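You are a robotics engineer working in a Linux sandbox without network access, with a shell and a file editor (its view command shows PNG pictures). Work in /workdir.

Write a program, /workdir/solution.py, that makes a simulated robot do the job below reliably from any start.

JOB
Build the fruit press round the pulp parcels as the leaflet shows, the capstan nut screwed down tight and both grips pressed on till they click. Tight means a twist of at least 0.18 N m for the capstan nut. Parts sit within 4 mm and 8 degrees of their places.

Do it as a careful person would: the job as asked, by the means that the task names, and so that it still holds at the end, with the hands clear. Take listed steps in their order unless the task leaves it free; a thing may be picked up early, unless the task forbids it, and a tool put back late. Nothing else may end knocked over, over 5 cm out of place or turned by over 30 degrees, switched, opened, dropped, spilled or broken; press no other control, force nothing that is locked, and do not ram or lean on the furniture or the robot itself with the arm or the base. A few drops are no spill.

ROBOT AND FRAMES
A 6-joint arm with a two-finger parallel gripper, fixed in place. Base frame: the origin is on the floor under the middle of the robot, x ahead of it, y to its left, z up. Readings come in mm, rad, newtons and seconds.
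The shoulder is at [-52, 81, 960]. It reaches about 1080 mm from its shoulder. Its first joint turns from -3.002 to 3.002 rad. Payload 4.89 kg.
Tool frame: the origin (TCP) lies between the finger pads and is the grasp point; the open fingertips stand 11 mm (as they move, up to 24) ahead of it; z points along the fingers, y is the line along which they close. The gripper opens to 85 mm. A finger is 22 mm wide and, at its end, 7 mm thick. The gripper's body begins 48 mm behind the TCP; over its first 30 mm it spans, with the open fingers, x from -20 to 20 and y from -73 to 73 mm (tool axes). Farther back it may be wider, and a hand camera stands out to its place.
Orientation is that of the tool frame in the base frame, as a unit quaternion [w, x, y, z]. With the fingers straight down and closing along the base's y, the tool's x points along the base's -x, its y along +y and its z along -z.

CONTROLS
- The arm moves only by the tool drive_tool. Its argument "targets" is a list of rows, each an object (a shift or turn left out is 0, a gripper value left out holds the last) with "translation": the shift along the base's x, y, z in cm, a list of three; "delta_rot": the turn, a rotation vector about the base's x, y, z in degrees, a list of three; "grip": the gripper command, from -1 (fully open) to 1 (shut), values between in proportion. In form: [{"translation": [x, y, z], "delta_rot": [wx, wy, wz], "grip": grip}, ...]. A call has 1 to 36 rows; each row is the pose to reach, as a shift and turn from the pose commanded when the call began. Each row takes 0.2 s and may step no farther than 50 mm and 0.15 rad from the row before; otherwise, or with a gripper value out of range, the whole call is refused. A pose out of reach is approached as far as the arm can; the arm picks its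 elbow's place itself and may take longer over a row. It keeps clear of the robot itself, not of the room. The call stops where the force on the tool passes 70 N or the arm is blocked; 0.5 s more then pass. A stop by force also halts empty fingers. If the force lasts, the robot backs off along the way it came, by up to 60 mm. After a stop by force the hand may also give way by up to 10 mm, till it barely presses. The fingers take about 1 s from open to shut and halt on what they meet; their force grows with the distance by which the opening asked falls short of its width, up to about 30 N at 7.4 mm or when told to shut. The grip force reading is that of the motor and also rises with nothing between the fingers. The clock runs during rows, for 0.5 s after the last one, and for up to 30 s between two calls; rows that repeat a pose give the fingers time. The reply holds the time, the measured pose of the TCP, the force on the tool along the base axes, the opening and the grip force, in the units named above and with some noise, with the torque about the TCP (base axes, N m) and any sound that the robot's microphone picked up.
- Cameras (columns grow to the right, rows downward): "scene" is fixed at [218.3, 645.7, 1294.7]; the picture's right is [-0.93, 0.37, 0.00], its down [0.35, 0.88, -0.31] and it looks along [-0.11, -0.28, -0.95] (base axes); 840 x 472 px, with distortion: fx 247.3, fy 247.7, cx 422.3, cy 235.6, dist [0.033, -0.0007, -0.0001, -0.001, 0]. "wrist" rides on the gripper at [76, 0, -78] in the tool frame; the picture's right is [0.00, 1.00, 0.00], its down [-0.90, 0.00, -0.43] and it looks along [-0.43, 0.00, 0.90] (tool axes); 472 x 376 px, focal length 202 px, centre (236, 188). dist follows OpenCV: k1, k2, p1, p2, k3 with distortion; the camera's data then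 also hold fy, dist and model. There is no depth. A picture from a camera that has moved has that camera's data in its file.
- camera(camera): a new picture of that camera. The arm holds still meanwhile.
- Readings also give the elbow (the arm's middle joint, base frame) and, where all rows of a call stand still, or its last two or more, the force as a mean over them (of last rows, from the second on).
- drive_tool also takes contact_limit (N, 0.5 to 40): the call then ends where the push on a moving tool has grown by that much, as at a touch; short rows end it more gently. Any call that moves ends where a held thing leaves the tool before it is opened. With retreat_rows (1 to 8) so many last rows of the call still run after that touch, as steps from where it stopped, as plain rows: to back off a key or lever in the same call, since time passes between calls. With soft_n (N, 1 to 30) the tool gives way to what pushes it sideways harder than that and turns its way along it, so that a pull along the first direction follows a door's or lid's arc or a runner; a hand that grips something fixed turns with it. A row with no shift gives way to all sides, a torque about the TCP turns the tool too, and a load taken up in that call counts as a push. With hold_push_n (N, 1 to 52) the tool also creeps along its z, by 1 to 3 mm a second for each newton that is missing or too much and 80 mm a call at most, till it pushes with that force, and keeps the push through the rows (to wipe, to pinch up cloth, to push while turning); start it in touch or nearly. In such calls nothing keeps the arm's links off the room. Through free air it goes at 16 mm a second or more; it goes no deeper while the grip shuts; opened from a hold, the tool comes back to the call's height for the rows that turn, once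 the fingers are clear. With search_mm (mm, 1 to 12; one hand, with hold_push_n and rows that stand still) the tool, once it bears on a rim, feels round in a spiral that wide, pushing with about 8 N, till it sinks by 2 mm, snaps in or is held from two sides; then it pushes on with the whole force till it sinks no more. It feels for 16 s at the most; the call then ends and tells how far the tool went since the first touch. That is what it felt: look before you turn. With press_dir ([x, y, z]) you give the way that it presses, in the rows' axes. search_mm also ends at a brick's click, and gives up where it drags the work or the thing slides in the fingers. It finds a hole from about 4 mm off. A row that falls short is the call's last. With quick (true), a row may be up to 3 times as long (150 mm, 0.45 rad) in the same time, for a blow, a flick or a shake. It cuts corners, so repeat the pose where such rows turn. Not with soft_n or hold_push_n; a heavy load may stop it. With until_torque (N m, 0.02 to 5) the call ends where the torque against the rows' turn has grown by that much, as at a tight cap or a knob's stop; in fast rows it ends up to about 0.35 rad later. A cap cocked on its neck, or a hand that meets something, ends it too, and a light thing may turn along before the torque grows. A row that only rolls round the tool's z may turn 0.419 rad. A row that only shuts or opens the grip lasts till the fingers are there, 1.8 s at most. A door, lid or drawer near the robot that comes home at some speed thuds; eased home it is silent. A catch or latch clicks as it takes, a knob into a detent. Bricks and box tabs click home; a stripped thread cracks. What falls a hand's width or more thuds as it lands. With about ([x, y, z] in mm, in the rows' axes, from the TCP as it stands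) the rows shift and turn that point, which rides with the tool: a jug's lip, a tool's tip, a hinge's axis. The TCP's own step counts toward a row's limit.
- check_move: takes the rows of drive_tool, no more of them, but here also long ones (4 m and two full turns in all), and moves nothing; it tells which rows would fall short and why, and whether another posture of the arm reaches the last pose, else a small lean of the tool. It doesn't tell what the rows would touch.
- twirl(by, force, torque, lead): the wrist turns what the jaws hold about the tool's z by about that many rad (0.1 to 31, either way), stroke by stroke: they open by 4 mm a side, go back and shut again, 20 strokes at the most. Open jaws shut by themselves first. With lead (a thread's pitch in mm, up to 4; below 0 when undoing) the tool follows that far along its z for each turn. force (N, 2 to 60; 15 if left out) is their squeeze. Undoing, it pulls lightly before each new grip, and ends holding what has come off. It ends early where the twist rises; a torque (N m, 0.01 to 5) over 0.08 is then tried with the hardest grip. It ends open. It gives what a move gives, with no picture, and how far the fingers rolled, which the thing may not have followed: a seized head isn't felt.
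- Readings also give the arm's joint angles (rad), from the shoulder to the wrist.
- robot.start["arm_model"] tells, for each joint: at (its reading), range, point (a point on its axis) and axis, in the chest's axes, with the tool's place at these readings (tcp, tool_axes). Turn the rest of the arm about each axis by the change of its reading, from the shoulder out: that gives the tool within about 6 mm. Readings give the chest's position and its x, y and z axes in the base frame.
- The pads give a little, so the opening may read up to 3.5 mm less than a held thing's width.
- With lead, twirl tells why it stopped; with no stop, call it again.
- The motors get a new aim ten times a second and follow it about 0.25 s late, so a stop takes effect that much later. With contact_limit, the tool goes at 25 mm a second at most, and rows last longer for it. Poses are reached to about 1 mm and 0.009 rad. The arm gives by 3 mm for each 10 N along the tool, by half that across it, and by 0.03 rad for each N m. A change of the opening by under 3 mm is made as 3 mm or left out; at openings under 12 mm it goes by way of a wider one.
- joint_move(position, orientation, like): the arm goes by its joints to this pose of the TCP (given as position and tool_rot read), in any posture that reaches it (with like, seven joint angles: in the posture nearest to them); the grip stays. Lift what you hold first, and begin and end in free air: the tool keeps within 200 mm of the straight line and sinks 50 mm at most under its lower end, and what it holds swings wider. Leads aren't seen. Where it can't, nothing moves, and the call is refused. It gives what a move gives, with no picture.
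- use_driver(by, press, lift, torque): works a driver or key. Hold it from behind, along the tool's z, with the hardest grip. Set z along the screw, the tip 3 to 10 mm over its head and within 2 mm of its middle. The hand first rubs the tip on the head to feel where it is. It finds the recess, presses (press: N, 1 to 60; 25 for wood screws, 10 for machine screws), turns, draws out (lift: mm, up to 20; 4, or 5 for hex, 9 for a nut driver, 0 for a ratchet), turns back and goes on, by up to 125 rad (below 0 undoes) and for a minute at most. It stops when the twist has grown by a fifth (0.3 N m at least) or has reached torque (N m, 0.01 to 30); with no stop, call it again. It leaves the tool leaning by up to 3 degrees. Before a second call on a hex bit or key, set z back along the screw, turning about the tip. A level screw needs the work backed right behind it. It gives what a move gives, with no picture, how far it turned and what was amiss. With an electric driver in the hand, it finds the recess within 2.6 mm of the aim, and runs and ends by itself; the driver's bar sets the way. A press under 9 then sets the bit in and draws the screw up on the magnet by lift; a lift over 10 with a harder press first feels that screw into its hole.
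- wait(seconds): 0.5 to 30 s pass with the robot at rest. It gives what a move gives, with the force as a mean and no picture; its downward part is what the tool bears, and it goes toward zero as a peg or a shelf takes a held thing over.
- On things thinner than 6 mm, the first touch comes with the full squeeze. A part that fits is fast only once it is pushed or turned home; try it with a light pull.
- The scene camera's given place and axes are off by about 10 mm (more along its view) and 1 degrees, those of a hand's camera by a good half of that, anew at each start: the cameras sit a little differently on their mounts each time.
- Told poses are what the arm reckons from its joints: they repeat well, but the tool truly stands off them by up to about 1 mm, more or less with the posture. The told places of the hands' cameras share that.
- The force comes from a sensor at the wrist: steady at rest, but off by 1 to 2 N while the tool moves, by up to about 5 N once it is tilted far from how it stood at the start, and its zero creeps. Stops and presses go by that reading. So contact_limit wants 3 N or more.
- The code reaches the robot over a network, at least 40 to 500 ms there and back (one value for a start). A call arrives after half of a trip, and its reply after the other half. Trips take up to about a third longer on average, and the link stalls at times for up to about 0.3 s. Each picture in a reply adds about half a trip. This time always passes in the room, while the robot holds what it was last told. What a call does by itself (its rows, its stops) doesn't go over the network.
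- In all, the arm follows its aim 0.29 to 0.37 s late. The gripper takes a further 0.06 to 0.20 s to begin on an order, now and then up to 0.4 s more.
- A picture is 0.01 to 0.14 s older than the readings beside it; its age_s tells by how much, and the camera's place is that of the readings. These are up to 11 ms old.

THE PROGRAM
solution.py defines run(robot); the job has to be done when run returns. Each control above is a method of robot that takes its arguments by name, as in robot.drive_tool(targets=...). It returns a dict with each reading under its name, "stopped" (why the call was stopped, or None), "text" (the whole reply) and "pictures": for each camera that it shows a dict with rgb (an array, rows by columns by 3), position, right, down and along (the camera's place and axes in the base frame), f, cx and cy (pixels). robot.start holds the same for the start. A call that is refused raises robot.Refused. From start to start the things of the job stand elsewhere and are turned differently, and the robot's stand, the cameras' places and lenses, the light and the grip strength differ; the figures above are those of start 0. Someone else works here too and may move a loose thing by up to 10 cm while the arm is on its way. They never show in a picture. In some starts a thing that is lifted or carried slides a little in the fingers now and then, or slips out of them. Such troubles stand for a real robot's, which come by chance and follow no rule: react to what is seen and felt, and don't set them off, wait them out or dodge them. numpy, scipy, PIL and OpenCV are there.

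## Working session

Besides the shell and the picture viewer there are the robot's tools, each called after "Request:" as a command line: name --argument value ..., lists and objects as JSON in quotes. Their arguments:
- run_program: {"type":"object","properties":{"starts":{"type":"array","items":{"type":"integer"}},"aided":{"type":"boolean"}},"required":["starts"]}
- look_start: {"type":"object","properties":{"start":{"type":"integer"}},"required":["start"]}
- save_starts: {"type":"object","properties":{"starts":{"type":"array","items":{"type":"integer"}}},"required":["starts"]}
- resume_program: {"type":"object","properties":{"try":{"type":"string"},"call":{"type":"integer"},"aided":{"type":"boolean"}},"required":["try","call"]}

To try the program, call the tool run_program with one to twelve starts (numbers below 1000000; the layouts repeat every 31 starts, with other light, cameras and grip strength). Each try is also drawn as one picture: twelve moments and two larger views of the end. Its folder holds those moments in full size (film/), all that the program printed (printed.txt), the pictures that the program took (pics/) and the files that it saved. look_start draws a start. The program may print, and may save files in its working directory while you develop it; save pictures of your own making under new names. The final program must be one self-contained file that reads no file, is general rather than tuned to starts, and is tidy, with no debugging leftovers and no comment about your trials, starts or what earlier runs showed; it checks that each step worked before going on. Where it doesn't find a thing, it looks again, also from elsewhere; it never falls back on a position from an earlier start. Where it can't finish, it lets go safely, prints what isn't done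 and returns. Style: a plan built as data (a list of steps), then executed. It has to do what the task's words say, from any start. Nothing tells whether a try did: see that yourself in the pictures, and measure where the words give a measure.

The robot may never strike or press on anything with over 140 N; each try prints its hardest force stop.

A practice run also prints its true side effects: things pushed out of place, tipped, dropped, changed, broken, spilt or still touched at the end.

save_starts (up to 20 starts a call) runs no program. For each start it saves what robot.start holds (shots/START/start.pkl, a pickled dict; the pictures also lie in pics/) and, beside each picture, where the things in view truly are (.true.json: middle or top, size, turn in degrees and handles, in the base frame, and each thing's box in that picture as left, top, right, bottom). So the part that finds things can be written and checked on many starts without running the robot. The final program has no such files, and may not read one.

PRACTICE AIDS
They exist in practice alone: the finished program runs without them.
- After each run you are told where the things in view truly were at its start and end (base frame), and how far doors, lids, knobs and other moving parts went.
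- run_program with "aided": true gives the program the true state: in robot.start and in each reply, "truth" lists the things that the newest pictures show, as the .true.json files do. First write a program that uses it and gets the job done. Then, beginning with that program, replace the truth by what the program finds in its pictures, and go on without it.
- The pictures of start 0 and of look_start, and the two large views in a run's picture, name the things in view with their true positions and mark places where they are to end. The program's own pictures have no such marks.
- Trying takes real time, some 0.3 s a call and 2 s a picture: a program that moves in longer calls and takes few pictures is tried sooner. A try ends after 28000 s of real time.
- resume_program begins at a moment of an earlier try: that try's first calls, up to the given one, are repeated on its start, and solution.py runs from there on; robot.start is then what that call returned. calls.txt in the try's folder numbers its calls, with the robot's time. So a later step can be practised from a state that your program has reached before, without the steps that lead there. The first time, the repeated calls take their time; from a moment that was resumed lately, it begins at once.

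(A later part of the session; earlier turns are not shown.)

Request:
run_program --starts '[3,8,10,12,13,14,15,17,18,19,20,21]'

```text
start 3: the program ran to its end; ended at 859 s after 392 calls; force stops 0; side effects: none; picture: runs/024_start3/film.png
truly, at the start (base frame, mm): fruit press pan middle [672.0, -460.0, 846.0], turned -135.0 degrees; drain disc middle [696.0, -205.0, 758.0], turned -159.0 degrees; pulp parcel middle [866.0, -347.0, 769.0], turned -8.0 degrees; basket half middle [856.0, -96.0, 782.0], turned 68.0 degrees; locking staple middle [295.0, -637.0, 769.0], turned -150.0 degrees; pressing board middle [476.0, -559.0, 757.0], turned -142.0 degrees; pressing block middle [543.0, -349.0, 752.0], turned -5.0 degrees; pulp parcel middle [1078.0, -340.0, 769.0], turned 133.0 degrees; basket half middle [976.0, -181.0, 782.0], turned -140.0 degrees; locking staple middle [260.0, -657.0, 769.0], turned -150.0 degrees; pressing board middle [405.0, -495.0, 757.0], turned 54.0 degrees; pressing block middle [756.0, -622.0, 752.0], turned 150.0 degrees; pressure plate middle [568.0, -605.0, 749.0], turned 38.0 degrees; capstan nut middle [409.0, -706.0, 754.0], turned 23.0 degrees; wooden grip middle [324.0, -563.0, 752.0], turned -122.0 degrees; wooden grip middle [291.0, -742.0, 752.0], turned 88.0 degrees
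truly, at the end (base frame, mm): fruit press pan middle [672.0, -460.0, 846.0], turned -135.0 degrees; drain disc middle [683.0, -471.0, 813.0], turned 163.0 degrees; basket half middle [657.0, -446.0, 837.0], turned 45.0 degrees; locking staple middle [742.0, -412.0, 872.0], turned -134.0 degrees; pressing board middle [662.0, -449.0, 874.0], turned 45.0 degrees; pressing block middle [667.0, -489.0, 899.0], turned 45.0 degrees; basket half middle [709.0, -496.0, 837.0], turned -135.0 degrees; locking staple middle [624.0, -530.0, 872.0], turned -134.0 degrees; pressing board middle [704.0, -491.0, 874.0], turned -135.0 degrees; pressing block middle [699.0, -453.0, 899.0], turned 45.0 degrees; pressure plate middle [683.0, -471.0, 920.0], turned 52.0 degrees; capstan nut middle [682.0, -470.0, 943.0], turned 1.0 degrees; wooden grip middle [737.0, -469.0, 961.0], turned 170.0 degrees; wooden grip middle [627.0, -471.0, 961.0], turned 130.0 degrees; leaflet middle [828.0, -782.0, 873.0], turned -140.0 degrees
The press is built.

start 8: the program ran to its end; ended at 979 s after 363 calls; force stops 0; side effects: none; picture: runs/024_start8/film.png
truly, at the start (base frame, mm): fruit press pan middle [495.0, 636.0, 846.0], turned -45.0 degrees; drain disc middle [205.0, 732.0, 758.0], turned -47.0 degrees; pulp parcel middle [337.0, 780.0, 769.0], turned -69.0 degrees; basket half middle [77.0, 837.0, 782.0], turned 82.0 degrees; locking staple middle [647.0, 251.0, 769.0], turned -29.0 degrees; pressing board middle [554.0, 386.0, 757.0], turned 86.0 degrees; pressing block middle [702.0, 365.0, 752.0], turned 11.0 degrees; pulp parcel middle [454.0, 849.0, 769.0], turned -159.0 degrees; basket half middle [199.0, 1000.0, 782.0], turned 156.0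 degrees; locking staple middle [682.0, 232.0, 769.0], turned -29.0 degrees; pressing board middle [417.0, 482.0, 757.0], turned 129.0 degrees; pressing block middle [685.0, 578.0, 752.0], turned 123.0 degrees; pressure plate middle [927.0, 473.0, 749.0], turned -43.0 degrees; capstan nut middle [600.0, 474.0, 754.0], turned -48.0 degrees; wooden grip middle [782.0, 566.0, 752.0], turned -137.0 degrees; wooden grip middle [731.0, 517.0, 752.0], turned -45.0 degrees
truly, at the end (base frame, mm): fruit press pan middle [495.0, 636.0, 846.0], turned -45.0 degrees; drain disc middle [506.0, 648.0, 813.0], turned -75.0 degrees; basket half middle [481.0, 621.0, 837.0], turned 135.0 degrees; locking staple middle [565.0, 589.0, 872.0], turned -45.0 degrees; pressing board middle [485.0, 626.0, 874.0], turned 135.0 degrees; pressing block middle [490.0, 665.0, 899.0], turned -45.0 degrees; basket half middle [531.0, 673.0, 837.0], turned -45.0 degrees; locking staple middle [447.0, 705.0, 872.0], turned -45.0 degrees; pressing board middle [527.0, 669.0, 874.0], turned -44.0 degrees; pressing block middle [523.0, 630.0, 899.0], turned 135.0 degrees; pressure plate middle [506.0, 647.0, 920.0], turned 62.0 degrees; capstan nut middle [506.0, 647.0, 943.0], turned 96.0 degrees; wooden grip middle [512.0, 592.0, 961.0], turned -110.0 degrees; wooden grip middle [499.0, 702.0, 961.0], turned -128.0 degrees; leaflet middle [805.0, 812.0, 873.0], turned -52.0 degrees
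The press is built.

start 10: the program ran to its end; ended at 329 s after 164 calls; force stops 0; side effects: none; picture: runs/024_start10/film.png
truly, at the start (base frame, mm): fruit press pan middle [689.0, 243.0, 846.0], turned 179.0 degrees; drain disc middle [669.0, 450.0, 758.0], turned -88.0 degrees; pulp parcel middle [866.0, 257.0, 769.0], turned 118.0 degrees; basket half middle [605.0, 642.0, 782.0], turned -94.0 degrees; locking staple middle [617.0, -165.0, 769.0], turned -100.0 degrees; pressing board middle [583.0, 9.0, 757.0], turned 128.0 degrees; pressing block middle [864.0, 163.0, 752.0], turned -93.0 degrees; pulp parcel middle [842.0, 505.0, 769.0], turned -23.0 degrees; basket half middle [808.0, 669.0, 782.0], turned 80.0 degrees; locking staple middle [611.0, -204.0, 769.0], turned -100.0 degrees; pressing board middle [687.0, 53.0, 757.0], turned -87.0 degrees; pressing block middle [821.0, 58.0, 752.0], turned -19.0 degrees; pressure plate middle [811.0, -90.0, 749.0], turned 110.0 degrees; capstan nut middle [725.0, -115.0, 754.0], turned -90.0 degrees; wooden grip middle [703.0, -256.0, 752.0], turned 125.0 degrees; wooden grip middle [577.0, -98.0, 752.0], turned 82.0 degrees
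truly, at the end (base frame, mm): fruit press pan middle [689.0, 243.0, 846.0], turned 179.0 degrees; pulp parcel middle [688.0, 193.0, 828.0], turned 180.0 degrees; basket half middle [688.0, 192.0, 837.0], turned 179.0 degrees; locking staple middle [617.0, -165.0, 769.0], turned -100.0 degrees; pressing board middle [583.0, 9.0, 757.0], turned 128.0 degrees; pressing block middle [864.0, 163.0, 752.0], turned -93.0 degrees; pulp parcel middle [687.0, 263.0, 828.0], turned -2.0 degrees; basket half middle [642.0, 514.0, 773.0], turned 68.0 degrees; locking staple middle [611.0, -204.0, 769.0], turned -100.0 degrees; pressing board middle [687.0, 53.0, 757.0], turned -87.0 degrees; pressing block middle [821.0, 58.0, 752.0], turned -19.0 degrees; pressure plate middle [811.0, -90.0, 749.0], turned 110.0 degrees; capstan nut middle [725.0, -115.0, 754.0], turned -90.0 degrees; wooden grip middle [703.0, -256.0, 752.0], turned 125.0 degrees; wooden grip middle [577.0, -98.0, 752.0], turned 82.0 degrees; staple block middle [614.0, -184.0, 750.0], turned -100.0 degrees
Stopped: a half was not found
Not done: second basket half; first locking staple; second locking staple; first pressing board; second pressing board; first pressing block; second pressing block; pressure plate; capstan nut screwed down tight; first grip pressed on; second grip pressed on; check that the nut is still tight

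start 12: the program ran to its end; ended at 638 s after 310 calls; force stops 0; side effects: none; picture: runs/024_start12/film.png
truly, at the start (base frame, mm): fruit press pan middle [704.0, 96.0, 846.0], turned -95.0 degrees; drain disc middle [600.0, 286.0, 758.0], turned -179.0 degrees; pulp parcel middle [760.0, 271.0, 769.0], turned -33.0 degrees; basket half middle [572.0, 515.0, 782.0], turned 61.0 degrees; locking staple middle [554.0, -321.0, 769.0], turned -92.0 degrees; pressing board middle [563.0, -218.0, 757.0], turned 6.0 degrees; pressing block middle [856.0, 107.0, 752.0], turned 178.0 degrees; pulp parcel middle [909.0, 418.0, 769.0], turned 74.0 degrees; basket half middle [741.0, 513.0, 782.0], turned -93.0 degrees; locking staple middle [553.0, -361.0, 769.0], turned -92.0 degrees; pressing board middle [719.0, -127.0, 757.0], turned -113.0 degrees; pressing block middle [560.0, -109.0, 752.0], turned 15.0 degrees; pressure plate middle [834.0, -268.0, 749.0], turned 56.0 degrees; capstan nut middle [698.0, -299.0, 754.0], turned -45.0 degrees; wooden grip middle [634.0, -80.0, 752.0], turned 110.0 degrees; wooden grip middle [810.0, -82.0, 752.0], turned 141.0 degrees
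truly, at the end (base frame, mm): fruit press pan middle [704.0, 96.0, 846.0], turned -95.0 degrees; basket half middle [682.0, 98.0, 837.0], turned 85.0 degrees; locking staple middle [712.0, 11.0, 872.0], turned -94.0 degrees; pressing board middle [688.0, 98.0, 874.0], turned 86.0 degrees; pressing block middle [718.0, 118.0, 899.0], turned -95.0 degrees; basket half middle [754.0, 92.0, 837.0], turned -95.0 degrees; locking staple middle [726.0, 177.0, 872.0], turned -94.0 degrees; pressing board middle [748.0, 92.0, 874.0], turned -95.0 degrees; pressing block middle [717.0, 70.0, 899.0], turned 85.0 degrees; pressure plate middle [719.0, 95.0, 920.0], turned 81.0 degrees; capstan nut middle [670.0, 22.0, 754.0], turned 69.0 degrees; wooden grip middle [634.0, -80.0, 752.0], turned 110.0 degrees; wooden grip middle [810.0, -82.0, 752.0], turned 141.0 degrees; staple block middle [554.0, -341.0, 750.0], turned -92.0 degrees
Stopped: a nut was not found
Not done: capstan nut screwed down tight; first grip pressed on; second grip pressed on; check that the nut is still tight

start 13: the program ran to its end; ended at 1054 s after 563 calls; force stops 0; side effects: none; picture: runs/024_start13/film.png
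truly, at the start (base frame, mm): fruit press pan middle [697.0, 81.0, 846.0], turned 97.0 degrees; drain disc middle [562.0, 291.0, 758.0], turned -8.0 degrees; pulp parcel middle [493.0, 128.0, 769.0], turned 77.0 degrees; basket half middle [535.0, 514.0, 782.0], turned 140.0 degrees; locking staple middle [492.0, -269.0, 769.0], turned -76.0 degrees; pressing board middle [494.0, -160.0, 757.0], turned 167.0 degrees; pressing block middle [763.0, -164.0, 752.0], turned 56.0 degrees; pulp parcel middle [730.0, 281.0, 769.0], turned 45.0 degrees; basket half middle [794.0, 498.0, 782.0], turned 27.0 degrees; locking staple middle [501.0, -307.0, 769.0], turned -76.0 degrees; pressing board middle [862.0, -328.0, 757.0], turned -167.0 degrees; pressing block middle [499.0, 11.0, 752.0], turned -159.0 degrees; pressure plate middle [602.0, -529.0, 749.0], turned -40.0 degrees; capstan nut middle [591.0, -233.0, 754.0], turned -92.0 degrees; wooden grip middle [631.0, -115.0, 752.0], turned 173.0 degrees; wooden grip middle [677.0, -272.0, 752.0], turned 34.0 degrees
truly, at the end (base frame, mm): fruit press pan middle [697.0, 81.0, 846.0], turned 97.0 degrees; basket half middle [644.0, 76.0, 837.0], turned 94.0 degrees; locking staple middle [673.0, 161.0, 872.0], turned -84.0 degrees; pressing board middle [653.0, 75.0, 874.0], turned 98.0 degrees; pressing block middle [655.0, 52.0, 899.0], turned 89.0 degrees; basket half middle [720.0, 84.0, 837.0], turned -83.0 degrees; locking staple middle [684.0, 0.0, 872.0], turned -66.0 degrees; pressing board middle [713.0, 83.0, 874.0], turned -83.0 degrees; pressing block middle [687.0, 104.0, 899.0], turned 95.0 degrees; pressure plate middle [602.0, -529.0, 749.0], turned -40.0 degrees; capstan nut middle [591.0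, -233.0, 754.0], turned -92.0 degrees; wooden grip middle [631.0, -115.0, 752.0], turned 173.0 degrees; wooden grip middle [677.0, -272.0, 752.0], turned 34.0 degrees; staple block middle [497.0, -288.0, 750.0], turned -76.0 degrees
Stopped: a block was not found
Not done: second pressing block; pressure plate; capstan nut screwed down tight; first grip pressed on; second grip pressed on; check that the nut is still tight

start 14: the program ran to its end; ended at 331 s after 159 calls; force stops 0; side effects: none; picture: runs/024_start14/film.png
truly, at the start (base frame, mm): fruit press pan middle [791.0, 193.0, 846.0], turned -85.0 degrees; drain disc middle [842.0, 404.0, 758.0], turned 91.0 degrees; pulp parcel middle [696.0, 383.0, 769.0], turned 174.0 degrees; basket half middle [684.0, 596.0, 782.0], turned 82.0 degrees; locking staple middle [782.0, -139.0, 769.0], turned -115.0 degrees; pressing board middle [614.0, 101.0, 757.0], turned -92.0 degrees; pressing block middle [834.0, -48.0, 752.0], turned 166.0 degrees; pulp parcel middle [950.0, 580.0, 769.0], turned 69.0 degrees; basket half middle [838.0, 580.0, 782.0], turned -104.0 degrees; locking staple middle [765.0, -175.0, 769.0], turned -115.0 degrees; pressing board middle [1014.0, -119.0, 757.0], turned -173.0 degrees; pressing block middle [985.0, -43.0, 752.0], turned -82.0 degrees; pressure plate middle [671.0, -360.0, 749.0], turned -41.0 degrees; capstan nut middle [723.0, 10.0, 754.0], turned -33.0 degrees; wooden grip middle [684.0, -184.0, 752.0], turned -97.0 degrees; wooden grip middle [769.0, -280.0, 752.0], turned 159.0 degrees
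truly, at the end (base frame, mm): fruit press pan middle [791.0, 193.0, 846.0], turned -85.0 degrees; drain disc middle [806.0, 195.0, 813.0], turned 68.0 degrees; pulp parcel middle [842.0, 198.0, 828.0], turned -85.0 degrees; basket half middle [667.0, 613.0, 782.0], turned 63.0 degrees; locking staple middle [782.0, -139.0, 769.0], turned -115.0 degrees; pressing board middle [614.0, 101.0, 757.0], turned -92.0 degrees; pressing block middle [834.0, -48.0, 752.0], turned 166.0 degrees; pulp parcel middle [705.0, 500.0, 760.0], turned 148.0 degrees; basket half middle [665.0, 338.0, 782.0], turned -100.0 degrees; locking staple middle [765.0, -175.0, 769.0], turned -115.0 degrees; pressing board middle [1014.0, -119.0, 757.0], turned -173.0 degrees; pressing block middle [985.0, -43.0, 752.0], turned -82.0 degrees; pressure plate middle [671.0, -360.0, 749.0], turned -41.0 degrees; capstan nut middle [723.0, 10.0, 754.0], turned -33.0 degrees; wooden grip middle [684.0, -184.0, 752.0], turned -97.0 degrees; wooden grip middle [769.0, -280.0, 752.0], turned 159.0 degrees
Stopped: the parcel could not be fitted: the arm was stopped: stopped in row 10: the held thing left the tool; the commanded pose is now the measured one; the parcel needs another grasp; the parcel was not where it had been
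Not done: second pulp parcel; first basket half; second basket half; first locking staple; second locking staple; first pressing board; second pressing board; first pressing block; second pressing block; pressure plate; capstan nut screwed down tight; first grip pressed on; second grip pressed on; check that the nut is still tight

start 15: the program ran to its end; ended at 846 s after 384 calls; force stops 0; side effects: none; picture: runs/024_start15/film.png
truly, at the start (base frame, mm): fruit press pan middle [828.0, 99.0, 846.0], turned -92.0 degrees; drain disc middle [687.0, 327.0, 758.0], turned 103.0 degrees; pulp parcel middle [983.0, 301.0, 769.0], turned 92.0 degrees; basket half middle [723.0, 547.0, 782.0], turned -82.0 degrees; locking staple middle [707.0, -232.0, 769.0], turned -80.0 degrees; pressing board middle [651.0, -116.0, 757.0], turned -7.0 degrees; pressing block middle [974.0, -140.0, 752.0], turned 68.0 degrees; pulp parcel middle [852.0, 354.0, 769.0], turned 12.0 degrees; basket half middle [993.0, 490.0, 782.0], turned -32.0 degrees; locking staple middle [713.0, -272.0, 769.0], turned -80.0 degrees; pressing board middle [775.0, -100.0, 757.0], turned -69.0 degrees; pressing block middle [1044.0, -225.0, 752.0], turned -97.0 degrees; pressure plate middle [825.0, -334.0, 749.0], turned -70.0 degrees; capstan nut middle [718.0, -442.0, 754.0], turned -161.0 degrees; wooden grip middle [593.0, -355.0, 752.0], turned -146.0 degrees; wooden grip middle [707.0, -370.0, 752.0], turned -38.0 degrees
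truly, at the end (base frame, mm): fruit press pan middle [828.0, 99.0, 846.0], turned -92.0 degrees; basket half middle [880.0, 97.0, 837.0], turned -92.0 degrees; locking staple middle [848.0, 182.0, 872.0], turned -91.0 degrees; pressing board middle [814.0, 99.0, 874.0], turned 88.0 degrees; pressing block middle [843.0, 74.0, 899.0], turned -176.0 degrees; basket half middle [808.0, 99.0, 837.0], turned 88.0 degrees; locking staple middle [841.0, 15.0, 872.0], turned -92.0 degrees; pressing board middle [874.0, 97.0, 874.0], turned -92.0 degrees; pressing block middle [845.0, 122.0, 899.0], turned -93.0 degrees; pressure plate middle [845.0, 98.0, 920.0], turned -37.0 degrees; capstan nut middle [843.0, 98.0, 943.0], turned 46.0 degrees; wooden grip middle [805.0, 59.0, 961.0], turned 179.0 degrees; wooden grip middle [881.0, 138.0, 961.0], turned -145.0 degrees; leaflet middle [1145.0, 64.0, 873.0], turned -87.0 degrees
The press is built.

start 17: the program ran to its end; ended at 903 s after 346 calls; force stops 0; side effects: none; picture: runs/024_start17/film.png
truly, at the start (base frame, mm): fruit press pan middle [650.0, -150.0, 846.0], turned -90.0 degrees; drain disc middle [523.0, 32.0, 758.0], turned -84.0 degrees; pulp parcel middle [640.0, 63.0, 769.0], turned -95.0 degrees; basket half middle [504.0, 234.0, 782.0], turned -83.0 degrees; locking staple middle [532.0, -571.0, 769.0], turned -77.0 degrees; pressing board middle [501.0, -363.0, 757.0], turned 89.0 degrees; pressing block middle [823.0, -65.0, 752.0], turned 159.0 degrees; pulp parcel middle [735.0, 80.0, 769.0], turned 41.0 degrees; basket half middle [721.0, 320.0, 782.0], turned 21.0 degrees; locking staple middle [541.0, -610.0, 769.0], turned -77.0 degrees; pressing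 board middle [518.0, -477.0, 757.0], turned 179.0 degrees; pressing block middle [713.0, -309.0, 752.0], turned 117.0 degrees; pressure plate middle [742.0, -488.0, 749.0], turned 22.0 degrees; capstan nut middle [767.0, -625.0, 754.0], turned -47.0 degrees; wooden grip middle [625.0, -663.0, 752.0], turned 45.0 degrees; wooden grip middle [442.0, -623.0, 752.0], turned -149.0 degrees
truly, at the end (base frame, mm): fruit press pan middle [650.0, -150.0, 846.0], turned -90.0 degrees; drain disc middle [666.0, -150.0, 813.0], turned -37.0 degrees; basket half middle [628.0, -150.0, 837.0], turned 90.0 degrees; locking staple middle [665.0, -66.0, 872.0], turned -89.0 degrees; pressing board middle [695.0, -149.0, 874.0], turned -90.0 degrees; pressing block middle [666.0, -174.0, 899.0], turned -90.0 degrees; basket half middle [701.0, -149.0, 837.0], turned -90.0 degrees; locking staple middle [665.0, -233.0, 872.0], turned -89.0 degrees; pressing board middle [635.0, -150.0, 874.0], turned 91.0 degrees; pressing block middle [665.0, -126.0, 899.0], turned 91.0 degrees; pressure plate middle [665.0, -150.0, 920.0], turned 38.0 degrees; capstan nut middle [665.0, -150.0, 943.0], turned -133.0 degrees; wooden grip middle [703.0, -110.0, 961.0], turned 155.0 degrees; wooden grip middle [627.0, -190.0, 961.0], turned 168.0 degrees; leaflet middle [1003.0, -71.0, 873.0], turned -98.0 degrees
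The press is built.

start 18: the program ran to its end; ended at 788 s after 343 calls; force stops 0; side effects: none; picture: runs/024_start18/film.png
truly, at the start (base frame, mm): fruit press pan middle [716.0, 91.0, 846.0], turned -89.0 degrees; drain disc middle [647.0, 341.0, 758.0], turned -79.0 degrees; pulp parcel middle [896.0, 375.0, 769.0], turned 100.0 degrees; basket half middle [614.0, 529.0, 782.0], turned -91.0 degrees; locking staple middle [641.0, -279.0, 769.0], turned -110.0 degrees; pressing board middle [619.0, -134.0, 757.0], turned -41.0 degrees; pressing block middle [899.0, 53.0, 752.0], turned 42.0 degrees; pulp parcel middle [785.0, 252.0, 769.0], turned 174.0 degrees; basket half middle [796.0, 510.0, 782.0], turned -1.0 degrees; locking staple middle [627.0, -317.0, 769.0], turned -110.0 degrees; pressing board middle [905.0, -365.0, 757.0], turned 91.0 degrees; pressing block middle [819.0, -74.0, 752.0], turned -163.0 degrees; pressure plate middle [909.0, -198.0, 749.0], turned 82.0 degrees; capstan nut middle [713.0, -385.0, 754.0], turned 92.0 degrees; wooden grip middle [577.0, -407.0, 752.0], turned -133.0 degrees; wooden grip middle [549.0, -29.0, 752.0], turned 14.0 degrees
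truly, at the end (base frame, mm): fruit press pan middle [716.0, 91.0, 846.0], turned -89.0 degrees; pulp parcel middle [696.0, 90.0, 828.0], turned 91.0 degrees; basket half middle [768.0, 93.0, 837.0], turned -89.0 degrees; locking staple middle [730.0, 175.0, 872.0], turned -88.0 degrees; pressing board middle [761.0, 93.0, 874.0], turned -89.0 degrees; pressing block middle [733.0, 68.0, 899.0], turned 91.0 degrees; basket half middle [696.0, 91.0, 837.0], turned 91.0 degrees; locking staple middle [734.0, 8.0, 872.0], turned -88.0 degrees; pressing board middle [703.0, 91.0, 874.0], turned 91.0 degrees; pressing block middle [732.0, 116.0, 899.0], turned 91.0 degrees; pressure plate middle [732.0, 92.0, 920.0], turned 99.0 degrees; capstan nut middle [731.0, 91.0, 943.0], turned 51.0 degrees; wooden grip middle [766.0, 134.0, 961.0], turned 153.0 degrees; wooden grip middle [697.0, 49.0, 961.0], turned -177.0 degrees; leaflet middle [1080.0, 181.0, 873.0], turned -96.0 degrees
The press is built.

start 19: the program ran to its end; ended at 829 s after 361 calls; force stops 0; side effects: none; picture: runs/024_start19/film.png
truly, at the start (base frame, mm): fruit press pan middle [518.0, -616.0, 846.0], turned 40.0 degrees; drain disc middle [459.0, -394.0, 758.0], turned 44.0 degrees; pulp parcel middle [722.0, -547.0, 769.0], turned -124.0 degrees; basket half middle [740.0, -153.0, 782.0], turned 2.0 degrees; locking staple middle [145.0, -832.0, 769.0], turned -116.0 degrees; pressing board middle [285.0, -611.0, 757.0], turned 46.0 degrees; pressing block middle [405.0, -713.0, 752.0], turned 43.0 degrees; pulp parcel middle [629.0, -443.0, 769.0], turned 53.0 degrees; basket half middle [833.0, -363.0, 782.0], turned 18.0 degrees; locking staple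 middle [127.0, -867.0, 769.0], turned -116.0 degrees; pressing board middle [321.0, -675.0, 757.0], turned -135.0 degrees; pressing block middle [377.0, -796.0, 752.0], turned 0.0 degrees; pressure plate middle [165.0, -685.0, 749.0], turned 129.0 degrees; capstan nut middle [284.0, -853.0, 754.0], turned 126.0 degrees; wooden grip middle [201.0, -600.0, 752.0], turned -44.0 degrees; wooden grip middle [369.0, -536.0, 752.0], turned 160.0 degrees
truly, at the end (base frame, mm): fruit press pan middle [518.0, -616.0, 846.0], turned 40.0 degrees; drain disc middle [509.0, -605.0, 813.0], turned 40.0 degrees; basket half middle [533.0, -633.0, 837.0], turned -139.0 degrees; locking staple middle [572.0, -551.0, 872.0], turned -139.0 degrees; pressing board middle [489.0, -583.0, 874.0], turned 41.0 degrees; pressing block middle [489.0, -618.0, 899.0], turned 42.0 degrees; basket half middle [484.0, -578.0, 837.0], turned 41.0 degrees; locking staple middle [446.0, -659.0, 872.0], turned -139.0 degrees; pressing board middle [528.0, -628.0, 874.0], turned -139.0 degrees; pressing block middle [527.0, -589.0, 899.0], turned 40.0 degrees; pressure plate middle [509.0, -605.0, 920.0], turned 152.0 degrees; capstan nut middle [508.0, -605.0, 943.0], turned -2.0 degrees; wooden grip middle [563.0, -606.0, 961.0], turned 117.0 degrees; wooden grip middle [453.0, -603.0, 961.0], turned 117.0 degrees; leaflet middle [765.0, -746.0, 873.0], turned -138.0 degrees
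The press is built.

start 20: the program ran to its end; ended at 797 s after 346 calls; force stops 0; side effects: none; picture: runs/024_start20/film.png
truly, at the start (base frame, mm): fruit press pan middle [830.0, -30.0, 846.0], turned -3.0 degrees; drain disc middle [626.0, 73.0, 758.0], turned 111.0 degrees; pulp parcel middle [950.0, 328.0, 769.0], turned -85.0 degrees; basket half middle [638.0, 319.0, 782.0], turned -101.0 degrees; locking staple middle [629.0, -338.0, 769.0], turned -80.0 degrees; pressing board middle [751.0, -403.0, 757.0], turned -4.0 degrees; pressing block middle [586.0, -173.0, 752.0], turned 138.0 degrees; pulp parcel middle [784.0, 148.0, 769.0], turned 154.0 degrees; basket half middle [785.0, 404.0, 782.0], turned -123.0 degrees; locking staple middle [636.0, -377.0, 769.0], turned -80.0 degrees; pressing board middle [694.0, -235.0, 757.0], turned -96.0 degrees; pressing block middle [864.0, -193.0, 752.0], turned -66.0 degrees; pressure plate middle [902.0, -341.0, 749.0], turned 88.0 degrees; capstan nut middle [734.0, -553.0, 754.0], turned -161.0 degrees; wooden grip middle [667.0, -36.0, 752.0], turned -16.0 degrees; wooden grip middle [645.0, -441.0, 752.0], turned 10.0 degrees
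truly, at the end (base frame, mm): fruit press pan middle [830.0, -30.0, 846.0], turned -3.0 degrees; drain disc middle [831.0, -15.0, 813.0], turned 107.0 degrees; basket half middle [834.0, 22.0, 837.0], turned -2.0 degrees; locking staple middle [750.0, -10.0, 872.0], turned 177.0 degrees; pressing board middle [835.0, 15.0, 874.0], turned -2.0 degrees; pressing block middle [856.0, -17.0, 899.0], turned -3.0 degrees; basket half middle [831.0, -50.0, 837.0], turned 178.0 degrees; locking staple middle [915.0, -19.0, 872.0], turned 178.0 degrees; pressing board middle [832.0, -45.0, 874.0], turned 177.0 degrees; pressing block middle [808.0, -15.0, 899.0], turned 178.0 degrees; pressure plate middle [832.0, -15.0, 920.0], turned 114.0 degrees; capstan nut middle [831.0, -15.0, 943.0], turned 138.0 degrees; wooden grip middle [872.0, -52.0, 961.0], turned -147.0 degrees; wooden grip middle [790.0, 22.0, 961.0], turned -174.0 degrees; leaflet middle [1065.0, -79.0, 873.0], turned -91.0 degrees
The press is built.

start 21: the program ran to its end; ended at 816 s after 355 calls; force stops 0; side effects: none; picture: runs/024_start21/film.png
truly, at the start (base frame, mm): fruit press pan middle [431.0, 649.0, 846.0], turned -48.0 degrees; drain disc middle [190.0, 614.0, 758.0], turned -43.0 degrees; pulp parcel middle [301.0, 774.0, 769.0], turned -12.0 degrees; basket half middle [42.0, 783.0, 782.0], turned -41.0 degrees; locking staple middle [578.0, 212.0, 769.0], turned -82.0 degrees; pressing board middle [414.0, 355.0, 757.0], turned -40.0 degrees; pressing block middle [792.0, 496.0, 752.0], turned -69.0 degrees; pulp parcel middle [323.0, 934.0, 769.0], turned 178.0 degrees; basket half middle [130.0, 850.0, 782.0], turned -47.0 degrees; locking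 staple middle [584.0, 172.0, 769.0], turned -82.0 degrees; pressing board middle [510.0, 433.0, 757.0], turned -50.0 degrees; pressing block middle [278.0, 483.0, 752.0], turned 54.0 degrees; pressure plate middle [585.0, 509.0, 749.0], turned 123.0 degrees; capstan nut middle [658.0, 558.0, 754.0], turned -52.0 degrees; wooden grip middle [685.0, 451.0, 752.0], turned -47.0 degrees; wooden grip middle [520.0, 315.0, 752.0], turned -149.0 degrees
truly, at the end (base frame, mm): fruit press pan middle [431.0, 649.0, 846.0], turned -48.0 degrees; basket half middle [415.0, 636.0, 837.0], turned 131.0 degrees; locking staple middle [497.0, 597.0, 872.0], turned -49.0 degrees; pressing board middle [420.0, 640.0, 874.0], turned 132.0 degrees; pressing block middle [458.0, 641.0, 899.0], turned -50.0 degrees; basket half middle [470.0, 683.0, 837.0], turned -49.0 degrees; locking staple middle [388.0, 722.0, 872.0], turned -49.0 degrees; pressing board middle [465.0, 679.0, 874.0], turned -50.0 degrees; pressing block middle [427.0, 678.0, 899.0], turned -49.0 degrees; pressure plate middle [443.0, 660.0, 920.0], turned 148.0 degrees; capstan nut middle [442.0, 659.0, 943.0], turned 92.0 degrees; wooden grip middle [444.0, 604.0, 961.0], turned -117.0 degrees; wooden grip middle [440.0, 714.0, 961.0], turned -162.0 degrees; leaflet middle [683.0, 810.0, 873.0], turned -30.0 degrees
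The press is built.
```

```bash
cd /workdir && ls && wc -l src/*.py && ls runs | tail -30
```

```text
__pycache__
build.sh
d16
d9
lg
pics
runs
shots
solution.py
src
src_bak1
src_bak2
start0
v
  187 src/a_geom.py
  111 src/b_parts.py
   67 src/base.py
  102 src/c_fit.py
  227 src/d_find.py
  192 src/e_arm.py
  201 src/f_plan.py
  223 src/g_scene.py
  357 src/h_job.py
   21 src/x1.py
   24 src/x2.py
   16 src/x3.py
    8 src/x4.py
   25 src/x5.py
  101 src/z_debug.py
 1862 total
011_start11
011_start3
011_start4
012_start1
013_start0
014_start0
015_start1
016_start1
017_start1
018_start1
019_start1
020_start1
021_start1
022_start1
023_start2
023_start5
023_start6
023_start7
024_start10
024_start12
024_start13
024_start14
024_start15
024_start17
024_start18
024_start19
024_start20
024_start21
024_start3
024_start8
```

```bash
cd /workdir && cat lg build.sh v/f.sh && python3 v/stats1.py 024
```

```text
#!/bin/bash
d=$(ls -d /workdir/runs/*${1}* | tail -1); echo $d; sed -n "${2:-1},${3:-\$}p" $d/log.txt | sed -E "s/drive_tool//; s/'contact_limit'/cl/; s/the force on the tool changed.*//; s/mean force.*//; s/ +/ /g; s/\[ /[/g; s/ \]/]/g" | cut -c1-${W:-250}
#!/bin/bash
# ./build.sh final | ./build.sh [STOP] [state.pkl] | EXTRA=src/x.py ./build.sh
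cd /workdir; cat src/[a-h]_*.py > solution.py
if [ "$1" != final ]; then
  cat $EXTRA /dev/null src/z_debug.py >> solution.py
  echo "STOP = ${1:-None}" >> solution.py
  if [ -n "$2" ]; then python3 -c "
import pickle,sys;b=open('$2','rb').read();print('RESUME = pickle.loads(%r)'%b);print('resume at call',pickle.loads(b)['call'],file=sys.stderr)" >> solution.py; else echo "RESUME = None" >> solution.py; fi
fi
python3 -m py_compile solution.py
f () 
{ 
    ./lg $1 | grep -v ' {} z.*[0-9] $\| wait' | awk -F'[][ ]' -v a=$2 -v b=$3 '$2>=a && $2<=b' | cut -c1-200
}
held ag    disc 0.34 0.74 0.91 | parce 0.26 0.72 0.86 | half 0.59 0.70 0.79 | stapl 0.60 0.73 0.87 | board 0.41 0.76 0.87 | block 0.57 0.83 0.97 | plate 0.66 0.77 0.86 | nut 0.54 0.64 0.73 | grip 0.71 0.82 0.94
held dpos  disc 0.00 0.23 4.67 | parce 0.00 0.50 5.40 | half 0.00 0.41 11.62 | stapl 0.00 0.32 3.20 | board 0.10 0.37 8.96 | block 0.00 0.32 3.55 | plate 0.00 0.29 0.67 | nut 0.00 0.36 1.06 | grip 0.00 0.29 2.56
held drot  disc 0.00 0.29 8.93 | parce 0.00 0.56 28.16 | half 0.00 0.22 3.79 | stapl 0.14 0.85 7.07 | board 0.14 0.37 15.21 | block 0.00 0.37 11.11 | plate 0.00 0.22 0.46 | nut 0.10 0.35 0.73 | grip 0.10 0.64 6.20
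held op    disc 23.50 24.35 24.80 | parce 37.20 38.75 56.30 | half 9.60 10.00 10.50 | stapl 8.00 8.00 8.20 | board 15.90 16.00 17.90 | block 23.90 24.00 25.10 | plate 30.40 31.50 32.00 | nut 28.30 28.40 28.50 | grip 23.50 23.70 23.80
lowered z  disc -0.00 0.65 1.40 | parce -0.80 0.40 3.00 | half -0.70 -0.10 0.60 | stapl -0.80 0.90 2.20 | board -3.80 0.20 1.00 | block -0.80 1.00 3.50 | plate 0.70 1.00 1.40 | nut 11.20 11.70 12.70 | grip -1.40 1.55 3.20
on ag      disc 0.89 0.94 0.97 | parce 0.55 0.72 0.84 | half 0.51 0.72 0.82 | stapl 0.55 0.77 0.90 | board 0.66 0.78 0.85 | block 0.20 0.63 0.85 | plate 0.54 0.71 0.85 | nut 0.53 0.66 0.79 | grip 0.51 0.69 0.89
on moved   disc 0.70 1.35 2.50 | parce 0.62 1.50 2.96 | half 0.00 0.92 1.75 | stapl 0.20 0.83 4.56 | board 0.51 0.93 3.97 | block 0.00 1.16 16.08 | plate 0.10 0.76 1.65 | nut 0.10 1.03 2.20 | grip 0.10 0.87 2.22
on z       disc 56.40 57.20 58.50 | parce 58.40 59.10 60.70 | half 54.90 55.30 55.80 | stapl 106.10 106.90 107.70 | board 116.70 117.70 118.90 | block 146.90 147.80 163.60 | plate 172.00 172.30 173.30 | nut 189.40 191.75 197.50 | grip 200.90 201.50 204.40
press ag   disc 0.00 0.85 0.93 | None 0.38 0.66 0.88 | parce 0.56 0.73 0.84 | half 0.50 0.67 0.79 | stapl 0.45 0.67 0.76 | board 0.39 0.55 0.67 | block 0.36 0.55 0.76 | plate 0.55 0.61 0.65 | nut 0.47 0.54 0.57 | grip 0.33 0.53 0.64
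press d    disc 0.00 0.67 1.55 | None 0.10 0.50 2.02 | parce 0.10 0.63 1.14 | half 0.45 1.00 1.53 | stapl 0.14 0.81 1.92 | board 0.00 0.72 1.75 | block 0.10 0.40 1.21 | plate 0.10 0.28 0.80 | nut 0.10 0.27 0.73 | grip 0.10 0.90 2.20
recheck ag disc 0.61 0.69 0.74 | parce 0.11 0.57 0.73 | half 0.59 0.72 0.77 | stapl 0.49 0.58 0.76 | board 0.52 0.73 0.82 | block 0.22 0.88 0.96 | plate 0.68 0.84 0.92 | nut 0.57 0.67 0.73 | grip 0.53 0.68 0.85
```

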